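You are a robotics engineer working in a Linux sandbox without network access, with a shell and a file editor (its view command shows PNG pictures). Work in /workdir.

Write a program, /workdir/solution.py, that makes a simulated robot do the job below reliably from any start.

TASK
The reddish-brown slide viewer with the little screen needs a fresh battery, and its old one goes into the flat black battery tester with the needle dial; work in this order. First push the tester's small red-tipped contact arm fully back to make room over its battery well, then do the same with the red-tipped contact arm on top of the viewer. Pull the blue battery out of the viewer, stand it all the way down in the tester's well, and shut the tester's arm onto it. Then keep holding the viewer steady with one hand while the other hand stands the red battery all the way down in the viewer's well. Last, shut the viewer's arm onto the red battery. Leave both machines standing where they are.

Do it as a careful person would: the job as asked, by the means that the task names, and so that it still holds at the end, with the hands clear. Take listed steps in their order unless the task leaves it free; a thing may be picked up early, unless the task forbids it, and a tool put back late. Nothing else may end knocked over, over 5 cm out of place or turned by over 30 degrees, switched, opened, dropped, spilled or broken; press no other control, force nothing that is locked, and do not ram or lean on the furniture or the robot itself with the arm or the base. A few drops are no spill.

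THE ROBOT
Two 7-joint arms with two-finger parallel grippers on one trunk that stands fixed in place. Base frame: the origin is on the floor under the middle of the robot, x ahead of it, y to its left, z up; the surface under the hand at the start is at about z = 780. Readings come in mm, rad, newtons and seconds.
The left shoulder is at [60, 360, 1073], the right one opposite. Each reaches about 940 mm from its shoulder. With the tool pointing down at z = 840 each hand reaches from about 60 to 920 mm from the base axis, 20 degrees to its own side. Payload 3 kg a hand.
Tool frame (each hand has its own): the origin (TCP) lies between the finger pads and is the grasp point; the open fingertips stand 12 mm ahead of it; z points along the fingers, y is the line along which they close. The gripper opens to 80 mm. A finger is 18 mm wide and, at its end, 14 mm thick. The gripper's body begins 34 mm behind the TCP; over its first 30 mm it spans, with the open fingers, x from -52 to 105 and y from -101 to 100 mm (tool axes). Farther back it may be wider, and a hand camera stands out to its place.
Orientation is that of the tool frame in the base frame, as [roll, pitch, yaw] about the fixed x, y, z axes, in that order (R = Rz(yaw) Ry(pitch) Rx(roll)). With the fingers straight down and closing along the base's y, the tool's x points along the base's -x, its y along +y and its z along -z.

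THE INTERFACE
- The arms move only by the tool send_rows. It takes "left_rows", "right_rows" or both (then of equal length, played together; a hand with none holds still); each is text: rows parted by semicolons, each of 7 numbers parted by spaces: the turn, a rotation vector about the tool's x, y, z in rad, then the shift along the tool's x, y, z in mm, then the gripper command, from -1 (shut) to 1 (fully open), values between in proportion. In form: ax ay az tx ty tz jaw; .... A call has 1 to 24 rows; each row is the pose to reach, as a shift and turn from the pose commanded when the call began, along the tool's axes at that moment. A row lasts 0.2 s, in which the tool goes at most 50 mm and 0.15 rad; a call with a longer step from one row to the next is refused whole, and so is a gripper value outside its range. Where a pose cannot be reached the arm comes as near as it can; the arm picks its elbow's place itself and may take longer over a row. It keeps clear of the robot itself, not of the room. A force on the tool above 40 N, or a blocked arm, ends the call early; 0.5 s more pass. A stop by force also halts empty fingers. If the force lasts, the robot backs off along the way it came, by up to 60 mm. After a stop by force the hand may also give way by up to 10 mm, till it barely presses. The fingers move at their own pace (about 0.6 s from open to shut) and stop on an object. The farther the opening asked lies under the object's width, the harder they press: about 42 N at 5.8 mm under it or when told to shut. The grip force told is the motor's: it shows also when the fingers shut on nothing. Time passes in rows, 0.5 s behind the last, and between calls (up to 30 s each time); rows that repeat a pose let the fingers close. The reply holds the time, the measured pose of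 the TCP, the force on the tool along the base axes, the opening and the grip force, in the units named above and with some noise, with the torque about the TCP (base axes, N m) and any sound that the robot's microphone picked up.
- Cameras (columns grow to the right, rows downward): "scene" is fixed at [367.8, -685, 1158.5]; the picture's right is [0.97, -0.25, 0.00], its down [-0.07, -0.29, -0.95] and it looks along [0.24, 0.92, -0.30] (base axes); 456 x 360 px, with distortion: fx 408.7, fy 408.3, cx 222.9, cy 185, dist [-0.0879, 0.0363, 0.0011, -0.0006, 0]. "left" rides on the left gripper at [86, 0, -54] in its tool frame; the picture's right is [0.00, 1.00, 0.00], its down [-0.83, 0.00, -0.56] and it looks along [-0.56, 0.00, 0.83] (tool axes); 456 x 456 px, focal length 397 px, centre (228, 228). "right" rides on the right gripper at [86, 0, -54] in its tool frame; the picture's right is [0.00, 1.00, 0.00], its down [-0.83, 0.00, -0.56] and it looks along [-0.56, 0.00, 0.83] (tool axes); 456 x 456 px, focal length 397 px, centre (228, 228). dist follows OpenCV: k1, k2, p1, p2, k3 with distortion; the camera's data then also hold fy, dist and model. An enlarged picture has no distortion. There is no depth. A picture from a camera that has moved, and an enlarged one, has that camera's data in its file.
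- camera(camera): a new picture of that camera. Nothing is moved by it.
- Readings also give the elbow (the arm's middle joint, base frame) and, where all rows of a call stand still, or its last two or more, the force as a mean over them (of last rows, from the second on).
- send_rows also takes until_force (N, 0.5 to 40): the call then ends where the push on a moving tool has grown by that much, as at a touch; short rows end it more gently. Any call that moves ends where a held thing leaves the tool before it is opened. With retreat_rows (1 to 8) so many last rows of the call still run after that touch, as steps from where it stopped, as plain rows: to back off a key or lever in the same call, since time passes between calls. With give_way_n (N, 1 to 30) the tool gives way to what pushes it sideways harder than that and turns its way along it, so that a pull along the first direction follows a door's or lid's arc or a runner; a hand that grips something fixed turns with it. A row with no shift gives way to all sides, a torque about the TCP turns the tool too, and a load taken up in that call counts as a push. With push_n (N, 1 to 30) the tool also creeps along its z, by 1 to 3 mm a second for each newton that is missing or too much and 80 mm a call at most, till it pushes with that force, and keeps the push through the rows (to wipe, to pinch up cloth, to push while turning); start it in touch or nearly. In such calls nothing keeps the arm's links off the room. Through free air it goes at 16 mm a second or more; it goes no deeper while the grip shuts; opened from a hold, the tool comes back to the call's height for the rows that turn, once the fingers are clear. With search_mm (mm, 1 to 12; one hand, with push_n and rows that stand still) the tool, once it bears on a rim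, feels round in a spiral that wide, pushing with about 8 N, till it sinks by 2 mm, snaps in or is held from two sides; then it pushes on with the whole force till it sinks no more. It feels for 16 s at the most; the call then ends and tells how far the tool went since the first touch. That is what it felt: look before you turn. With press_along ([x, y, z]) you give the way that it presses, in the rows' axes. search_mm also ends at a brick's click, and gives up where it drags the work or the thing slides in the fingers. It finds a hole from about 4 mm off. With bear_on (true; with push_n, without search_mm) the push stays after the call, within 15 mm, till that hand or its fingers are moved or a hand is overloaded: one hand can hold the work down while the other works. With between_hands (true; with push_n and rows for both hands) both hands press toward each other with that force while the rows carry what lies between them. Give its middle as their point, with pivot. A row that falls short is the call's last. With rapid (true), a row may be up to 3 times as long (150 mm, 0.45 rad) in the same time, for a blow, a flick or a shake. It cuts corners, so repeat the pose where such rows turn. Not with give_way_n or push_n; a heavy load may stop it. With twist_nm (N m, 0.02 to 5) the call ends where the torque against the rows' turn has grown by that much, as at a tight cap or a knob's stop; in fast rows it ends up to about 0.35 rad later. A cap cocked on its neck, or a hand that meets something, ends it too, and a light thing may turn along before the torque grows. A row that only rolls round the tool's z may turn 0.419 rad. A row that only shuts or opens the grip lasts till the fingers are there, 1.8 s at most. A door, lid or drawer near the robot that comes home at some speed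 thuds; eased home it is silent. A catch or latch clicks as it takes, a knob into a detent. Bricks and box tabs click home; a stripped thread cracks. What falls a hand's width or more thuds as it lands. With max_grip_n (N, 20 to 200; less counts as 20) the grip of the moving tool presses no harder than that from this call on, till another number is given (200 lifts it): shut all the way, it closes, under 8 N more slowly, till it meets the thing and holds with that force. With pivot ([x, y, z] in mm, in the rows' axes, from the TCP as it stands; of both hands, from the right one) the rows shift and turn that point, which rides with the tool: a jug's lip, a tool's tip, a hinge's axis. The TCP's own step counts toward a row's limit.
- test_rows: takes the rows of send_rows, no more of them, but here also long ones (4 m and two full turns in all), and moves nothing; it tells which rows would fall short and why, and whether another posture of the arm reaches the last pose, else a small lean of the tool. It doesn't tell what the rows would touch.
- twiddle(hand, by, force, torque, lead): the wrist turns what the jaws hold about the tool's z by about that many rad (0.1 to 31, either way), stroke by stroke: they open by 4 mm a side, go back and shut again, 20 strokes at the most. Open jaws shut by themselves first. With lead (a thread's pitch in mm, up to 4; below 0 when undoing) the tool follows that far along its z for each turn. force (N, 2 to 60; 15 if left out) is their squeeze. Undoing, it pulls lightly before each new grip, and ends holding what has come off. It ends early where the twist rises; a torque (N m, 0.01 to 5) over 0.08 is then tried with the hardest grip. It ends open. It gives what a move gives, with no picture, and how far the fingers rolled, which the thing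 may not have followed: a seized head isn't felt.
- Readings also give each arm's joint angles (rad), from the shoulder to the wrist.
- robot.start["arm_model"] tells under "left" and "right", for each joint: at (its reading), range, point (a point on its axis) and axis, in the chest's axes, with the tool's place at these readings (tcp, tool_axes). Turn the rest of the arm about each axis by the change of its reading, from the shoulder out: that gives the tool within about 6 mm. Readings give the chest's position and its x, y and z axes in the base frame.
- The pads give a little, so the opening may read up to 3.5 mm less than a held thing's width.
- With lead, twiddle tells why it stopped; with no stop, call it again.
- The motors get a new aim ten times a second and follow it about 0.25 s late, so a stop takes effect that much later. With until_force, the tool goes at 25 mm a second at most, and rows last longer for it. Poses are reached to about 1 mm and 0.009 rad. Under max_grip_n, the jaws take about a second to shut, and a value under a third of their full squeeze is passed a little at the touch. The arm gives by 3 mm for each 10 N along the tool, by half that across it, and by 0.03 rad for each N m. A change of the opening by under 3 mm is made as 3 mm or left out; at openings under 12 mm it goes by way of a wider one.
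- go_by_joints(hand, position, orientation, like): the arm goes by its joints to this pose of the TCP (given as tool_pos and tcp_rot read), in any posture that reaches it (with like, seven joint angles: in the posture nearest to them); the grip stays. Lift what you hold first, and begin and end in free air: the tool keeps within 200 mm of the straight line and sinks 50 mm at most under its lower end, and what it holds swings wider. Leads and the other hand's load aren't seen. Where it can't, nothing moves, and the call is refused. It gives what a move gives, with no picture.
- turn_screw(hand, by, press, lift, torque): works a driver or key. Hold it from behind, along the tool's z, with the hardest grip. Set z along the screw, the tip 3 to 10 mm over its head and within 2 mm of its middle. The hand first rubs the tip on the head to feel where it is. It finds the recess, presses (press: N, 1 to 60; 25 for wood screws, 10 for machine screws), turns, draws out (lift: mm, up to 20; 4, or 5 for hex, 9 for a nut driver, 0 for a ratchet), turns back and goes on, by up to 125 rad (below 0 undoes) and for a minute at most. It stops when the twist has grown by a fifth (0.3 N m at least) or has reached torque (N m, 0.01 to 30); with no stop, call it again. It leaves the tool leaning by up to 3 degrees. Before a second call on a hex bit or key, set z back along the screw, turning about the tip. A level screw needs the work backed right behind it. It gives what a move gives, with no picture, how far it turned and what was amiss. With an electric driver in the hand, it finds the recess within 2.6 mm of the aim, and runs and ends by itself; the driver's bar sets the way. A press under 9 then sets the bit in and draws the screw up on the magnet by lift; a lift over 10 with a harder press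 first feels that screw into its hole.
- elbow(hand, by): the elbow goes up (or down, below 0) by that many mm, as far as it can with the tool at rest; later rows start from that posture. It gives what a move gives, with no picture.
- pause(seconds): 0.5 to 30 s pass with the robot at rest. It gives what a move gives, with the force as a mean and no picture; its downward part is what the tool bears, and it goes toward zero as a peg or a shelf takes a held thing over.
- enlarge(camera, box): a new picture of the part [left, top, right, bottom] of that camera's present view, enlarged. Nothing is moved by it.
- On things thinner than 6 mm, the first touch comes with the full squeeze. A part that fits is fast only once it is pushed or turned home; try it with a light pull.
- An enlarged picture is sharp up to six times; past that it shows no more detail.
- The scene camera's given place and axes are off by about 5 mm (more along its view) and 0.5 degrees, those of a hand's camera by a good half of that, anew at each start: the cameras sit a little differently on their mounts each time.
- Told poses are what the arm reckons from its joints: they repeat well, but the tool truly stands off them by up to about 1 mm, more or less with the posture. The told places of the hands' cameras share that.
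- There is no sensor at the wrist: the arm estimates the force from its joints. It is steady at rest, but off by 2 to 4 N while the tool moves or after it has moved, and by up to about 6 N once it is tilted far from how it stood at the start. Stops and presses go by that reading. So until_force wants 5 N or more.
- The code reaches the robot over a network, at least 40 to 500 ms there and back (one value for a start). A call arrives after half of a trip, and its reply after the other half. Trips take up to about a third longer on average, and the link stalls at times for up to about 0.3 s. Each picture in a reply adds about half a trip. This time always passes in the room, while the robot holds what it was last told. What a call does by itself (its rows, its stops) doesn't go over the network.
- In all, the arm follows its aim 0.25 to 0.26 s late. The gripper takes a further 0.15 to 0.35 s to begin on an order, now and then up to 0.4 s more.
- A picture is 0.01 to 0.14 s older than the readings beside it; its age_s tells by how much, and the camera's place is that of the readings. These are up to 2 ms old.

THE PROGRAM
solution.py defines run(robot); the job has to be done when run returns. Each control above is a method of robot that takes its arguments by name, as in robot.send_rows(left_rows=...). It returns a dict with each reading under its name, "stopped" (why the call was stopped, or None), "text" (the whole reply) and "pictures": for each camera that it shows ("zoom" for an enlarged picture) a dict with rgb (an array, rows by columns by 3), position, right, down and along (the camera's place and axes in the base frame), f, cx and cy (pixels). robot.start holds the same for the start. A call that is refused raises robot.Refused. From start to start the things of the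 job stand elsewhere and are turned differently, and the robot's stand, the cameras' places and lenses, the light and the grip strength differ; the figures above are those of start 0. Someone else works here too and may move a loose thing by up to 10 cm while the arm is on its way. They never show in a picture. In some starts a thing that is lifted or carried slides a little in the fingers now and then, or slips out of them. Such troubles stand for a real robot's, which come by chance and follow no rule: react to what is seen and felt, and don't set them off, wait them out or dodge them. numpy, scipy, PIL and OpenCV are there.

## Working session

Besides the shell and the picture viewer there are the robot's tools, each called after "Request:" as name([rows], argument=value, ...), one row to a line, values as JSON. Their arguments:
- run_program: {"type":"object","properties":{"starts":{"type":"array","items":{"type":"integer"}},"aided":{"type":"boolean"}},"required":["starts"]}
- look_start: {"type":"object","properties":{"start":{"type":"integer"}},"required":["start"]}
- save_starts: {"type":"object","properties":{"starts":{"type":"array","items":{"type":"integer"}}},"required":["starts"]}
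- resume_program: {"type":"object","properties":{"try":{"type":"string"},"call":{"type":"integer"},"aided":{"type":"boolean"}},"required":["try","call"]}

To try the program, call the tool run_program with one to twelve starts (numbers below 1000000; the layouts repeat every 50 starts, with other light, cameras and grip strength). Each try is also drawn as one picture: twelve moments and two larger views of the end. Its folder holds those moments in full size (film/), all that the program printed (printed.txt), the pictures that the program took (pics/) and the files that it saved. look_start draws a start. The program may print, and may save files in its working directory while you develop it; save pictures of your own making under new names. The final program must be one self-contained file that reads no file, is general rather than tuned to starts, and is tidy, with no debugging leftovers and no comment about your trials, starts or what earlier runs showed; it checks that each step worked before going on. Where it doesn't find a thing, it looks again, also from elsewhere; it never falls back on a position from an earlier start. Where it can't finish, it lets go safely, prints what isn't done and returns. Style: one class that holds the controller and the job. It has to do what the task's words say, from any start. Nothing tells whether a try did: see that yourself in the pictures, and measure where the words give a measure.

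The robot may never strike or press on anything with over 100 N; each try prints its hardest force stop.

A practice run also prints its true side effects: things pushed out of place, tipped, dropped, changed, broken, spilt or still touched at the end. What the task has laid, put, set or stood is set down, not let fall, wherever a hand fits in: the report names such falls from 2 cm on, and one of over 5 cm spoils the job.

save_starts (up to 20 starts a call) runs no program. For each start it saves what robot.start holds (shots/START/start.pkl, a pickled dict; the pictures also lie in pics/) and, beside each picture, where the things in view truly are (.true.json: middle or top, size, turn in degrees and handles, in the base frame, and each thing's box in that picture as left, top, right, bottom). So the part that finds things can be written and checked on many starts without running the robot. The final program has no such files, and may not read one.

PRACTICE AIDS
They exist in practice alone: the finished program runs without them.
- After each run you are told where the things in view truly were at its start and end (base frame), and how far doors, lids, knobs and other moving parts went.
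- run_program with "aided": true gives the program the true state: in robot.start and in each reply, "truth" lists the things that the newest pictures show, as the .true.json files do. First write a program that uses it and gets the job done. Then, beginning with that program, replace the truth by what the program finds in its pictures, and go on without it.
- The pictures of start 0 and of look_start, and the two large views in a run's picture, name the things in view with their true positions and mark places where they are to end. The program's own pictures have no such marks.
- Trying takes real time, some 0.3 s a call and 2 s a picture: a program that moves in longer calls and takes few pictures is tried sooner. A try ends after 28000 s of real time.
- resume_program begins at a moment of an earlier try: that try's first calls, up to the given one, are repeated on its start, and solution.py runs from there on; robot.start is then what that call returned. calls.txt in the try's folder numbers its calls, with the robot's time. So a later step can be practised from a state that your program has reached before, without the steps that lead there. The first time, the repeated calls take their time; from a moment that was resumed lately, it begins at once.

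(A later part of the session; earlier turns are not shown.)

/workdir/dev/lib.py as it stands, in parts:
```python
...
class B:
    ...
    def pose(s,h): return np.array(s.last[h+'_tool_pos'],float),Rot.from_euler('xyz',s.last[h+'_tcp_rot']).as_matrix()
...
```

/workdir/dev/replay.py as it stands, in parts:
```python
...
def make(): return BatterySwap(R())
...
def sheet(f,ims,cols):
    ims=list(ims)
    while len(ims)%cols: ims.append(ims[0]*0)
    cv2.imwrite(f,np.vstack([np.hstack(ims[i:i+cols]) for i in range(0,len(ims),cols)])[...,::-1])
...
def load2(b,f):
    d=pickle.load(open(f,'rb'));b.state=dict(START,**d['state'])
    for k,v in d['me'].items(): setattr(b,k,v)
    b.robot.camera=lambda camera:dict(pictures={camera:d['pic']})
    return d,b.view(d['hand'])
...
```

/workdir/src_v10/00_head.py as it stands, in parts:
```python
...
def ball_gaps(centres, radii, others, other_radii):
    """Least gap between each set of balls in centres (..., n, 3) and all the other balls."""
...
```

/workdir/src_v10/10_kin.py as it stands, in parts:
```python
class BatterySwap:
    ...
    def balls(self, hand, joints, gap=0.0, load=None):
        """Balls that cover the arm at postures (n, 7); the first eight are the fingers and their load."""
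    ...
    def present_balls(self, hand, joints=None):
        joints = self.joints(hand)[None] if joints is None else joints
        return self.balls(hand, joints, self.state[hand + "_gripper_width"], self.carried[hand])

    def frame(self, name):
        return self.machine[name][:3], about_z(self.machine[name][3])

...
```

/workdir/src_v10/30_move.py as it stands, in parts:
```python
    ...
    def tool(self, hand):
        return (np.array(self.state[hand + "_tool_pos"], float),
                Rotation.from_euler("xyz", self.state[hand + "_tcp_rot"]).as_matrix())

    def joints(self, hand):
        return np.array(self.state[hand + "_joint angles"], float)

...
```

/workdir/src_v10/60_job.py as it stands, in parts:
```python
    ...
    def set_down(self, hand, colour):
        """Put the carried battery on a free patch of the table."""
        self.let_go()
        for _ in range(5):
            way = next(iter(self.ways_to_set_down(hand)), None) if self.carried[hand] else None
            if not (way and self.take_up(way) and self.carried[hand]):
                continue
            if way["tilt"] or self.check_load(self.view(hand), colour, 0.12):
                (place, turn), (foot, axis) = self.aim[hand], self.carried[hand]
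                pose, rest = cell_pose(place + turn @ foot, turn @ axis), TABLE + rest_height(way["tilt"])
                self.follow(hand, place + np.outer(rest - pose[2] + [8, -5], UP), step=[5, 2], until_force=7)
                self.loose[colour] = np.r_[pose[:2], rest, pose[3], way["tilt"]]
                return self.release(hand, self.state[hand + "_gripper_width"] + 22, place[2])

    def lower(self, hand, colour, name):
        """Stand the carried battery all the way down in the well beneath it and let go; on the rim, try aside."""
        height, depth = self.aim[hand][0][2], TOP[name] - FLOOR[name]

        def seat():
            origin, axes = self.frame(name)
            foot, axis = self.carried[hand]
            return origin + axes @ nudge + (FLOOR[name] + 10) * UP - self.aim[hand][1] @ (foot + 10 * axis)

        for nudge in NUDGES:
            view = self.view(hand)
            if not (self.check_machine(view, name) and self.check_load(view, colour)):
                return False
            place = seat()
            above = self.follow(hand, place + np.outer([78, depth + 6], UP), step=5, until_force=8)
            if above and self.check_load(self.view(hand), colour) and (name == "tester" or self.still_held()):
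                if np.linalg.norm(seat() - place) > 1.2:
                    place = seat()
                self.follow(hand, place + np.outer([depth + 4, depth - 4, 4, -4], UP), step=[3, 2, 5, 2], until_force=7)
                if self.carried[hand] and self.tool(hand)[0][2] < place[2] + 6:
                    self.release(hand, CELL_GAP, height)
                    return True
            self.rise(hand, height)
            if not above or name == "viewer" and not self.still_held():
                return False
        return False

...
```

```bash
cd /workdir; sed -n '143,300p' runs/040_start517/log.txt | grep -v "sight_in_well" | cut -c1-220
```

```text
  336  747 158   = face viewer 0.20 -> right 
  336  750 159   = seek_cell #49 red -> fit(82 0.14 [671.9 110.8 805.3 0.000 3.142]) ERR 6.9 5.8 12.3 tilt 180.0 TRUE 90
  342  759 160   = overlook right 590 -190 -> True 
  342  762 161   = seek_cell #50 red -> fit(54 0.25 [371.7 -288.1 793.1 2.090 1.571]) ERR -293.3 -393.1 0.1 tilt 90.0 TRUE 90
  350  775 162   = overlook left 590 140 -> True 
  350  778 163   = seek_cell #51 red -> fit(52 0.75 [665.2 104.2 792.5 4.155 1.571]) ERR 0.2 -0.8 -0.5 tilt 90.0 TRUE 90
  350  778 163  > pick red viewer
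  357  788 166   = sight_loose #52 red [665.2 104.2 792.5 4.155 1.571] -> fit(67 0.60 [672.0 115.7 792.2 7.3 1.571]) ERR 7.0 10.7 -0.8 tilt 90.0 TRUE 90
  359  790 167  > pick red viewer
  361  794 169   = sight_loose #53 red [672.0 115.7 792.2 7.3 1.571] -> fit(82 0.59 [665.2 104.8 792.0 10.4 1.571]) ERR 0.2 -0.2 -1.0 tilt 90.0 TRUE 90
  363  796 170  > pick red viewer
  364  799 172   = sight_loose #54 red [665.2 104.8 792.0 10.4 1.571] -> fit(81 0.56 [665.0 105.2 791.9 10.4 1.571]) ERR -0.0 0.2 -1.1 tilt 90.0 TRUE 90
  368  805 174   = sight_loose #55 red [665.0 105.2 791.9 10.4 1.571] -> fit(82 0.56 [664.9 105.3 791.8 10.4 1.571]) ERR -0.1 0.3 -1.2 tilt 90.0 TRUE 90
  375  813 177   = grasp left [664.9 105.3 791.8 10.4 1.571] 881.05 -> None w 24.6
  375  813 177  > insert left red viewer
  375  813 177   = pair_up viewer _ -> (None, None) 
  375  813 177   = pair_up viewer _ -> (None, None) 
  375  813 177   = pair_up viewer _ -> (None, None) 
  375  813 177   = pair_up viewer _ -> (None, None) 
  375  813 177   > set_down left red
  388  835 181    SHORT set_down [-0.475 0.611 -3.769] F [1.2, -0.5, 6.2]
  392  841 183     SHORT rise [0.500 -0.600 4.031] F [-0.8, 0.4, -0.6]
  392  841 183    = release left 46.60 882.23 -> None 
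  392  841 184   = sight_machine #56 viewer fit(0 0.00 [652.6 -56.8 780.0 2.875]) ERR -8.4 -2.8 -0.0 yaw -6.2
  392  841 184   = sight_arm #56 viewer -> fit(0 0.00 [658.2 -73.9 875.0 0.620] tell 32.8) deg 35.5 TRUE 100.0
  396  846 186   = face viewer 0.50 -> left 
  396  847 187   = sight_machine #57 viewer fit(104 0.95 [661.6 -53.4 779.6 2.980]) ERR 0.6 0.6 -0.4 yaw -0.3
  396  847 187   = sight_arm #57 viewer -> fit(33 0.84 [658.3 -73.5 874.6 1.763] tell 1.2) deg 101.0 TRUE 100.0
  400  851 188   = face viewer 0.50 -> left 
  400  852 189   = sight_machine #58 viewer fit(104 0.98 [661.7 -53.8 779.5 2.978]) ERR 0.7 0.2 -0.5 yaw -0.4
  400  852 189   = sight_arm #58 viewer -> fit(35 0.48 [658.4 -74.0 874.6 1.767] tell 2.5) deg 101.3 TRUE 100.0
  400  852 189  < insert left red viewer -> False 
  400  852 189  > pick red viewer
  406  861 193   = sight_loose #59 red [562.0 -186.9 793.0 -3.065 1.571] -> fit(68 0.74 [562.0 -187.0 792.7 -3.061 1.571]) ERR -0.0 1.0 -0.3 tilt 90.0 TRUE 90
  410  866 195   = sight_loose #60 red [562.0 -187.0 792.7 -3.061 1.571] -> fit(68 0.63 [562.1 -187.1 792.4 -3.062 1.571]) ERR 0.1 0.9 -0.6 tilt 90.0 TRUE 90
  417  878 198   = grasp left [562.1 -187.1 792.4 -3.062 1.571] 882.00 -> None w 24.6
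  417  878 198  > insert left red viewer
  417  878 198   = pair_up viewer _ -> (None, None) 
  417  878 198   = pair_up viewer _ -> (None, None) 
  417  878 198   = pair_up viewer _ -> (None, None) 
  417  878 198   = pair_up viewer _ -> (None, None) 
  417  878 198   > set_down left red
  421  889 200    = sight_load #61 red -> fit(0 0.00 0) 
  427  901 201    STOP set_down stopped in row 23 (left hand): the force on the tool changed by as much as was asked; the commanded pose now l short [-0.574 -0.007 -4.639] F [-0.5, 1.5, 1.2]
  431  909 203    = release left 46.60 905.16 -> None 
  431  910 204   = sight_machine #62 viewer fit(0 0.00 [669.2 -49.3 779.5 2.978]) ERR 8.2 4.7 -0.5 yaw -0.4
  431  910 204   = sight_arm #62 viewer -> fit(0 0.00 [658.4 -73.9 874.5 0.096] tell 13.2) deg 5.5 TRUE 100.0
  436  917 206   = face viewer 0.50 -> left 
  436  919 207   = sight_machine #63 viewer fit(104 0.95 [661.5 -54.2 779.3 2.980]) ERR 0.5 -0.2 -0.7 yaw -0.3
  436  919 207   = sight_arm #63 viewer -> fit(31 0.76 [658.3 -74.4 874.4 1.817] tell 0.4) deg 104.1 TRUE 100.0
  438  923 208   = face viewer 0.50 -> left 
  438  924 209   = sight_machine #64 viewer fit(104 0.97 [661.7 -53.9 779.6 2.978]) ERR 0.7 0.1 -0.4 yaw -0.4
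  438  924 209   = sight_arm #64 viewer -> fit(36 0.55 [658.4 -74.1 874.7 1.757] tell 2.8) deg 100.7 TRUE 100.0
  438  924 209  < insert left red viewer -> False 
  438  924 209  > pick red viewer
  438  925 209   = pair_up viewer _ -> (way(right c4 lean0.03 g[0.030 3.142]), way(left c9 lean1.25)) 
  448  940 212   = sight_loose #65 red [554.7 64.8 805.0 2.332 0.000] -> fit(68 0.74 [554.6 65.0 805.1 2.332 0.000]) ERR -0.4 1.0 0.1 tilt 0.0 TRUE 0
  451  947 214   = sight_loose #66 red [554.6 65.0 805.1 2.332 0.000] -> fit(68 0.79 [554.7 64.9 805.0 2.332 0.000]) ERR -0.3 0.9 -0.0 tilt 0.0 TRUE 0
  454  953 216   = sight_loose #67 red [554.7 64.9 805.0 2.332 0.000] -> fit(68 0.82 [554.4 64.7 804.6 2.332 0.000]) ERR -0.6 0.7 -0.4 tilt 0.0 TRUE 0
  460  965 219   = grasp right [554.4 64.7 804.6 2.332 0.000] 910.50 -> None w 24.8
  460  965 219  > insert right red viewer
  460  965 219   = pair_up viewer _ -> (way(right c7 lean0.03 g[0.026 3.142]), way(left c8 lean1.10)) 
  464  977 220   > hold way(left c8 lean1.10)
  475 1003 225    STOP hold stopped in row 10 (left hand): the force on the tool changed by as much as was asked; the commanded pose now l short [-1.095 -0.337 -5.434] F [-1.8, 0.2, 1.9]
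  476 1008 226   < hold way(left c8 lean1.10) -> True 
  476 1008 226   > lower right red viewer
  476 1010 227    = sight_machine #69 viewer fit(96 0.89 [660.7 -53.9 779.7 2.974]) ERR -0.3 0.1 -0.3 yaw -0.6
  476 1010 227    = sight_load #69 red -> fit(58 0.66 [662.0 -53.1 933.6 1.402 -0.003]) ERR -0.0 1.9 -1.4 tilt -0.2 TRUE 0
  481 1025 229    = sight_load #70 red -> fit(23 0.50 [660.8 -52.2 884.9 1.402 -0.003]) ERR 0.8 3.8 -2.1 tilt -0.2 TRUE 0
  485 1038 230    SHORT lower [-0.209 0.126 -2.740] F [-1.6, -1.3, 7.2]
  487 1042 231     STOP set_jaw stopped in row 1 (right hand): the force on the tool passed its limit at 40 N (the readings are from after the short [0.400 -0.100 2.600] F [-0.3, -1.2, 3.3]
  489 1047 232    = release right 38.00 955.56 -> None 
  489 1047 232   < lower right red viewer -> True 
  489 1048 233   = sight_machine #71 viewer fit(53 0.94 [660.9 -54.3 779.8 2.976]) ERR -0.1 -0.3 -0.2 yaw -0.5
  489 1048 233  < insert right red viewer -> True 
  489 1048 233  > swing viewer False
  491 1052 234   = pair_up viewer _ -> (way(right c0 lean0.25), way(left c9 lean1.34)) 
  491 1052 234   > hold way(left c9 lean1.34)
  500 1064 237    = sight_machine #72 viewer fit(69 0.99 [661.3 -53.5 780.1 2.975]) ERR 0.3 0.5 0.1 yaw -0.5
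  504 1071 239    STOP hold stopped in row 10 (left hand): the force on the tool changed by as much as was asked; the commanded pose now l short [-0.988 -0.220 -5.193] F [-0.8, 0.1, 0.5]
  506 1075 240   < hold way(left c9 lean1.34) -> True 
  510 1087 243   = sight_machine #73 viewer fit(18 0.56 [659.6 -60.1 779.9 2.976]) ERR -1.4 -6.1 -0.1 yaw -0.5
  517 1102 245   SHORT swing [-0.142 1.225 -5.613] F [-5.8, -6.1, 14.0]
  518 1107 246   SHORT swing [0.180 -0.941 6.093] F [-0.7, 0.2, -0.3]
  518 1108 247   = sight_machine #74 viewer fit(62 0.93 [660.4 -54.4 779.9 2.975]) ERR -0.6 -0.4 -0.1 yaw -0.6
  518 1108 247   = sight_arm #74 viewer -> fit(33 0.73 [657.0 -74.5 874.9 0.055] tell 1.3) deg 3.2 TRUE 1.4
  521 1113 248   SHORT rise [1.400 0.300 10.4] F [-0.4, -0.5, -0.2]
  530 1125 251   = face viewer 0.50 -> right 
  530 1126 252   = sight_machine #75 viewer fit(61 0.90 [660.5 -53.3 780.0 2.977]) ERR -0.5 0.7 0.0 yaw -0.5
  530 1126 252   = sight_arm #75 viewer -> fit(35 0.73 [657.2 -73.4 875.0 0.032] tell 2.7) deg 1.8 TRUE 1.6
  530 1126 252  > stand_clear red
```

```bash
cd /workdir; export OMP_NUM_THREADS=1; ls runs/040_start517 | grep -v pkl; sed -n '226,236p' runs/040_start517/calls.txt | cut -c1-420; cd dev; cat > /tmp/v.py <<'EOF'
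from replay import *
ims=[]
for n in(69,70,71):
    f=glob.glob('/workdir/runs/040_start517/%02d_*.pkl'%n)[0];b=make();d,v=load2(b,f);ims.append(cv2.resize(v['rgb'].astype('u1'),None,fx=1.3,fy=1.3))
    tcp,turn=b.tool('right');o,A=b.frame('viewer')
    print(n,'tcp',((tcp-o)@A).round(1),'axes',(A.T@turn).T.round(2).tolist(),b.carried['right'] and np.round(b.carried['right'],2).tolist())
    print('   ',[(t['name'],t.get('centre',t.get('top')),t.get('tilt')) for t in d['truth'] if 'well' in t['name'] or t['name']=='battery'])
    print('   left',((b.tool('left')[0]-o)@A).round(1),(A.T@b.tool('left')[1]).T.round(2).tolist(), 'gap',ball_gaps(*b.balls('right',b.joints('right')[None],38),*b.present_balls('left')))
sheet('/tmp/s.png',ims,3)
EOF
PYTHONPATH=. python3 /tmp/v.py
```

```text
calls.txt
film
film.png
log.txt
pics
printed.txt
solution.py
226 476.2 s send_rows
227 476.5 s camera
228 480.6 s send_rows
229 480.9 s camera
230 485.3 s send_rows
231 486.6 s send_rows
232 488.8 s send_rows
233 489.1 s camera
234 491.2 s send_rows
235 494.8 s go_by_joints
236 500.0 s go_by_jointsTraceback (most recent call last):
  File "/tmp/v.py", line 1, in <module>
    from replay import *
  File "/workdir/dev/replay.py", line 1, in <module>
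    import sys,pickle,glob,re,numpy as np,cv2,time
ModuleNotFoundError: No module named 'cv2'
```

View /tmp/s.png

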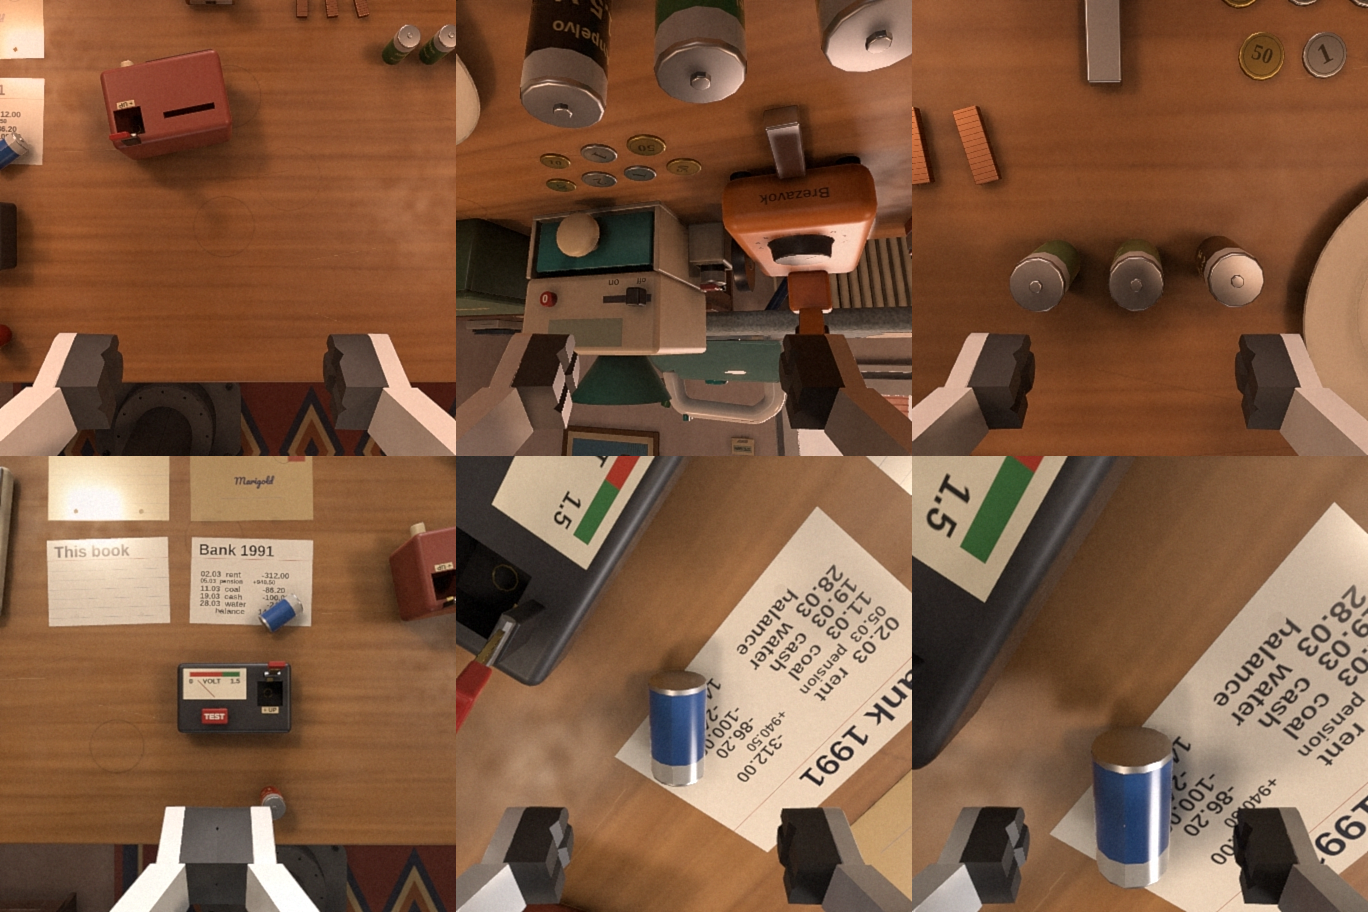

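```bash
cd /workdir/dev; export OMP_NUM_THREADS=1; sed 's#/tmp/s.png#/tmp/s517.png#' /tmp/v.py > t_stop.py; python3 t_stop.py
```

```text
69 tcp [-1.000e-01  2.000e-01  1.761e+02] axes [[0.01, 1.0, 0.02], [1.0, -0.01, 0.0], [0.0, 0.02, -1.0]] [[-1.07, 0.0, 45.96], [0.03, -0.0, -1.0]]
    [('battery', [635.0, 191.0, 820.0], 0), ('tester well', [635.0, 190.0, 795.0], None), ('battery', [662.0, -55.0, 935.0], 0), ('viewer battery well', [661.0, -54.0, 825.0], None)]
   left [-73.8 -48.5  89. ] [[-0.12, -0.43, -0.89], [-0.97, 0.25, 0.01], [0.22, 0.87, -0.45]] gap [71.80966949]
70 tcp [ -0.4   1.4 128.3] axes [[0.0, 1.0, 0.02], [1.0, -0.0, 0.0], [0.0, 0.02, -1.0]] [[-2.23, -0.11, 47.07], [0.03, 0.0, -1.0]]
    [('battery', [635.0, 191.0, 820.0], 0), ('tester well', [635.0, 190.0, 795.0], None), ('battery', [660.0, -56.0, 887.0], 0), ('viewer battery well', [661.0, -54.0, 825.0], None)]
   left [-74.6 -49.   88.9] [[-0.12, -0.43, -0.89], [-0.97, 0.25, 0.01], [0.22, 0.87, -0.45]] gap [46.93244934]
71 tcp [  0.    1.3 175.5] axes [[0.0, 1.0, 0.02], [1.0, -0.0, -0.0], [-0.0, 0.02, -1.0]] None
    [('battery', [635.0, 191.0, 820.0], 0), ('tester well', [635.0, 190.0, 795.0], None), ('battery', [660.0, -56.0, 850.0], 0), ('viewer battery well', [661.0, -54.0, 825.0], None)]
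   left [-74.7 -49.   88.9] [[-0.12, -0.43, -0.89], [-0.97, 0.25, 0.01], [0.22, 0.87, -0.45]] gap [72.48796082]
```

View /tmp/s517.png

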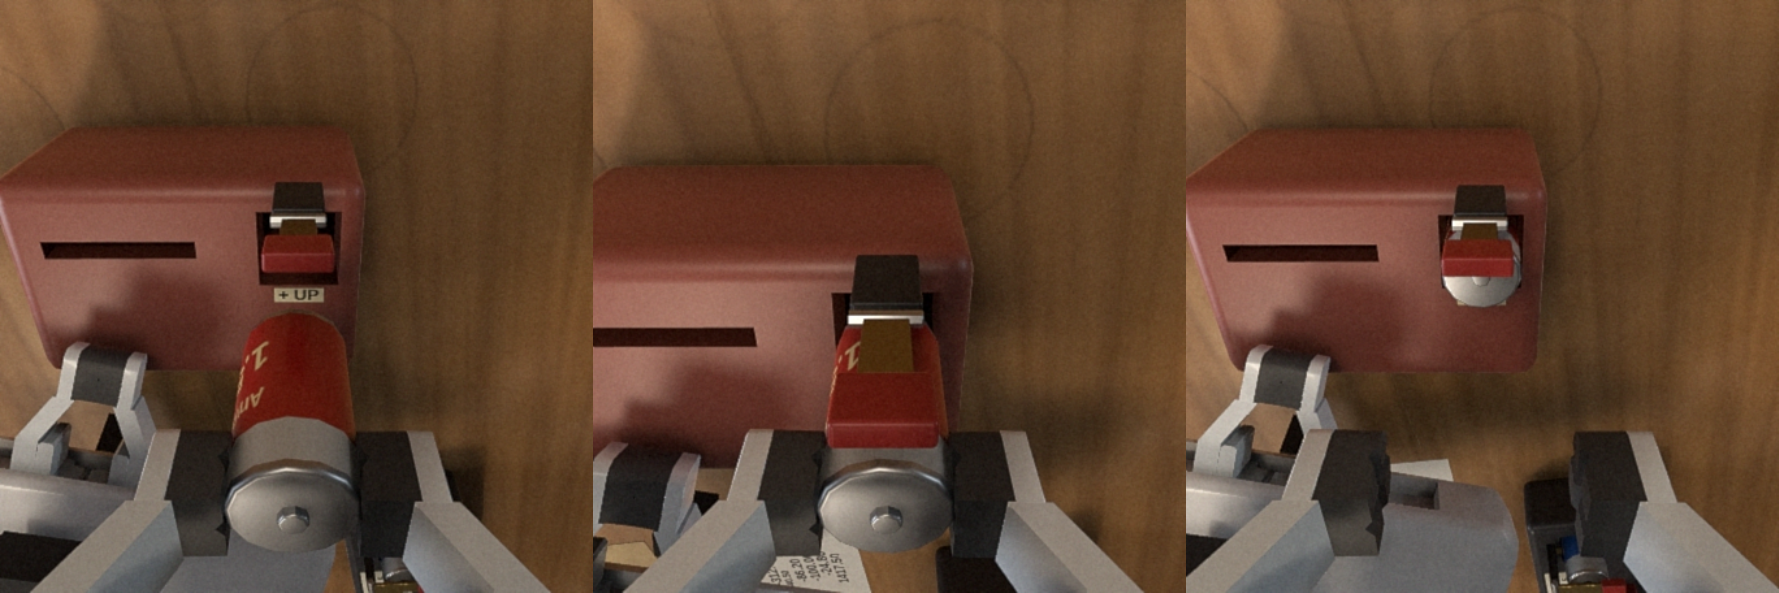

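```bash
cd /workdir; export OMP_NUM_THREADS=1; python3 - <<'EOF'
def sub(f,a,b):
    s=open(f).read();assert s.count(a)==1,(f,a,s.count(a));open(f,'w').write(s.replace(a,b))
sub('src/60_job.py','[depth + 4, depth - 4, 4, -4]','[depth + 4, depth - 4, 4, -8]')
sub('src/60_job.py','rest - pose[2] + [8, -5]','rest - pose[2] + [8, -7]')
EOF
./mk.sh; awk 'length>120' solution.py; grep -n -E "pickle|open\(|truth" solution.py | grep -v is_open; cp solution.py dev/solution_041.py; rm -rf src_v10; cp -r src src_v10; tail -5 solution.py
```

```text
        self.stand_clear("red" if self.loaded["tester"] else "blue")


def run(robot):
    BatterySwap(robot).work()
```

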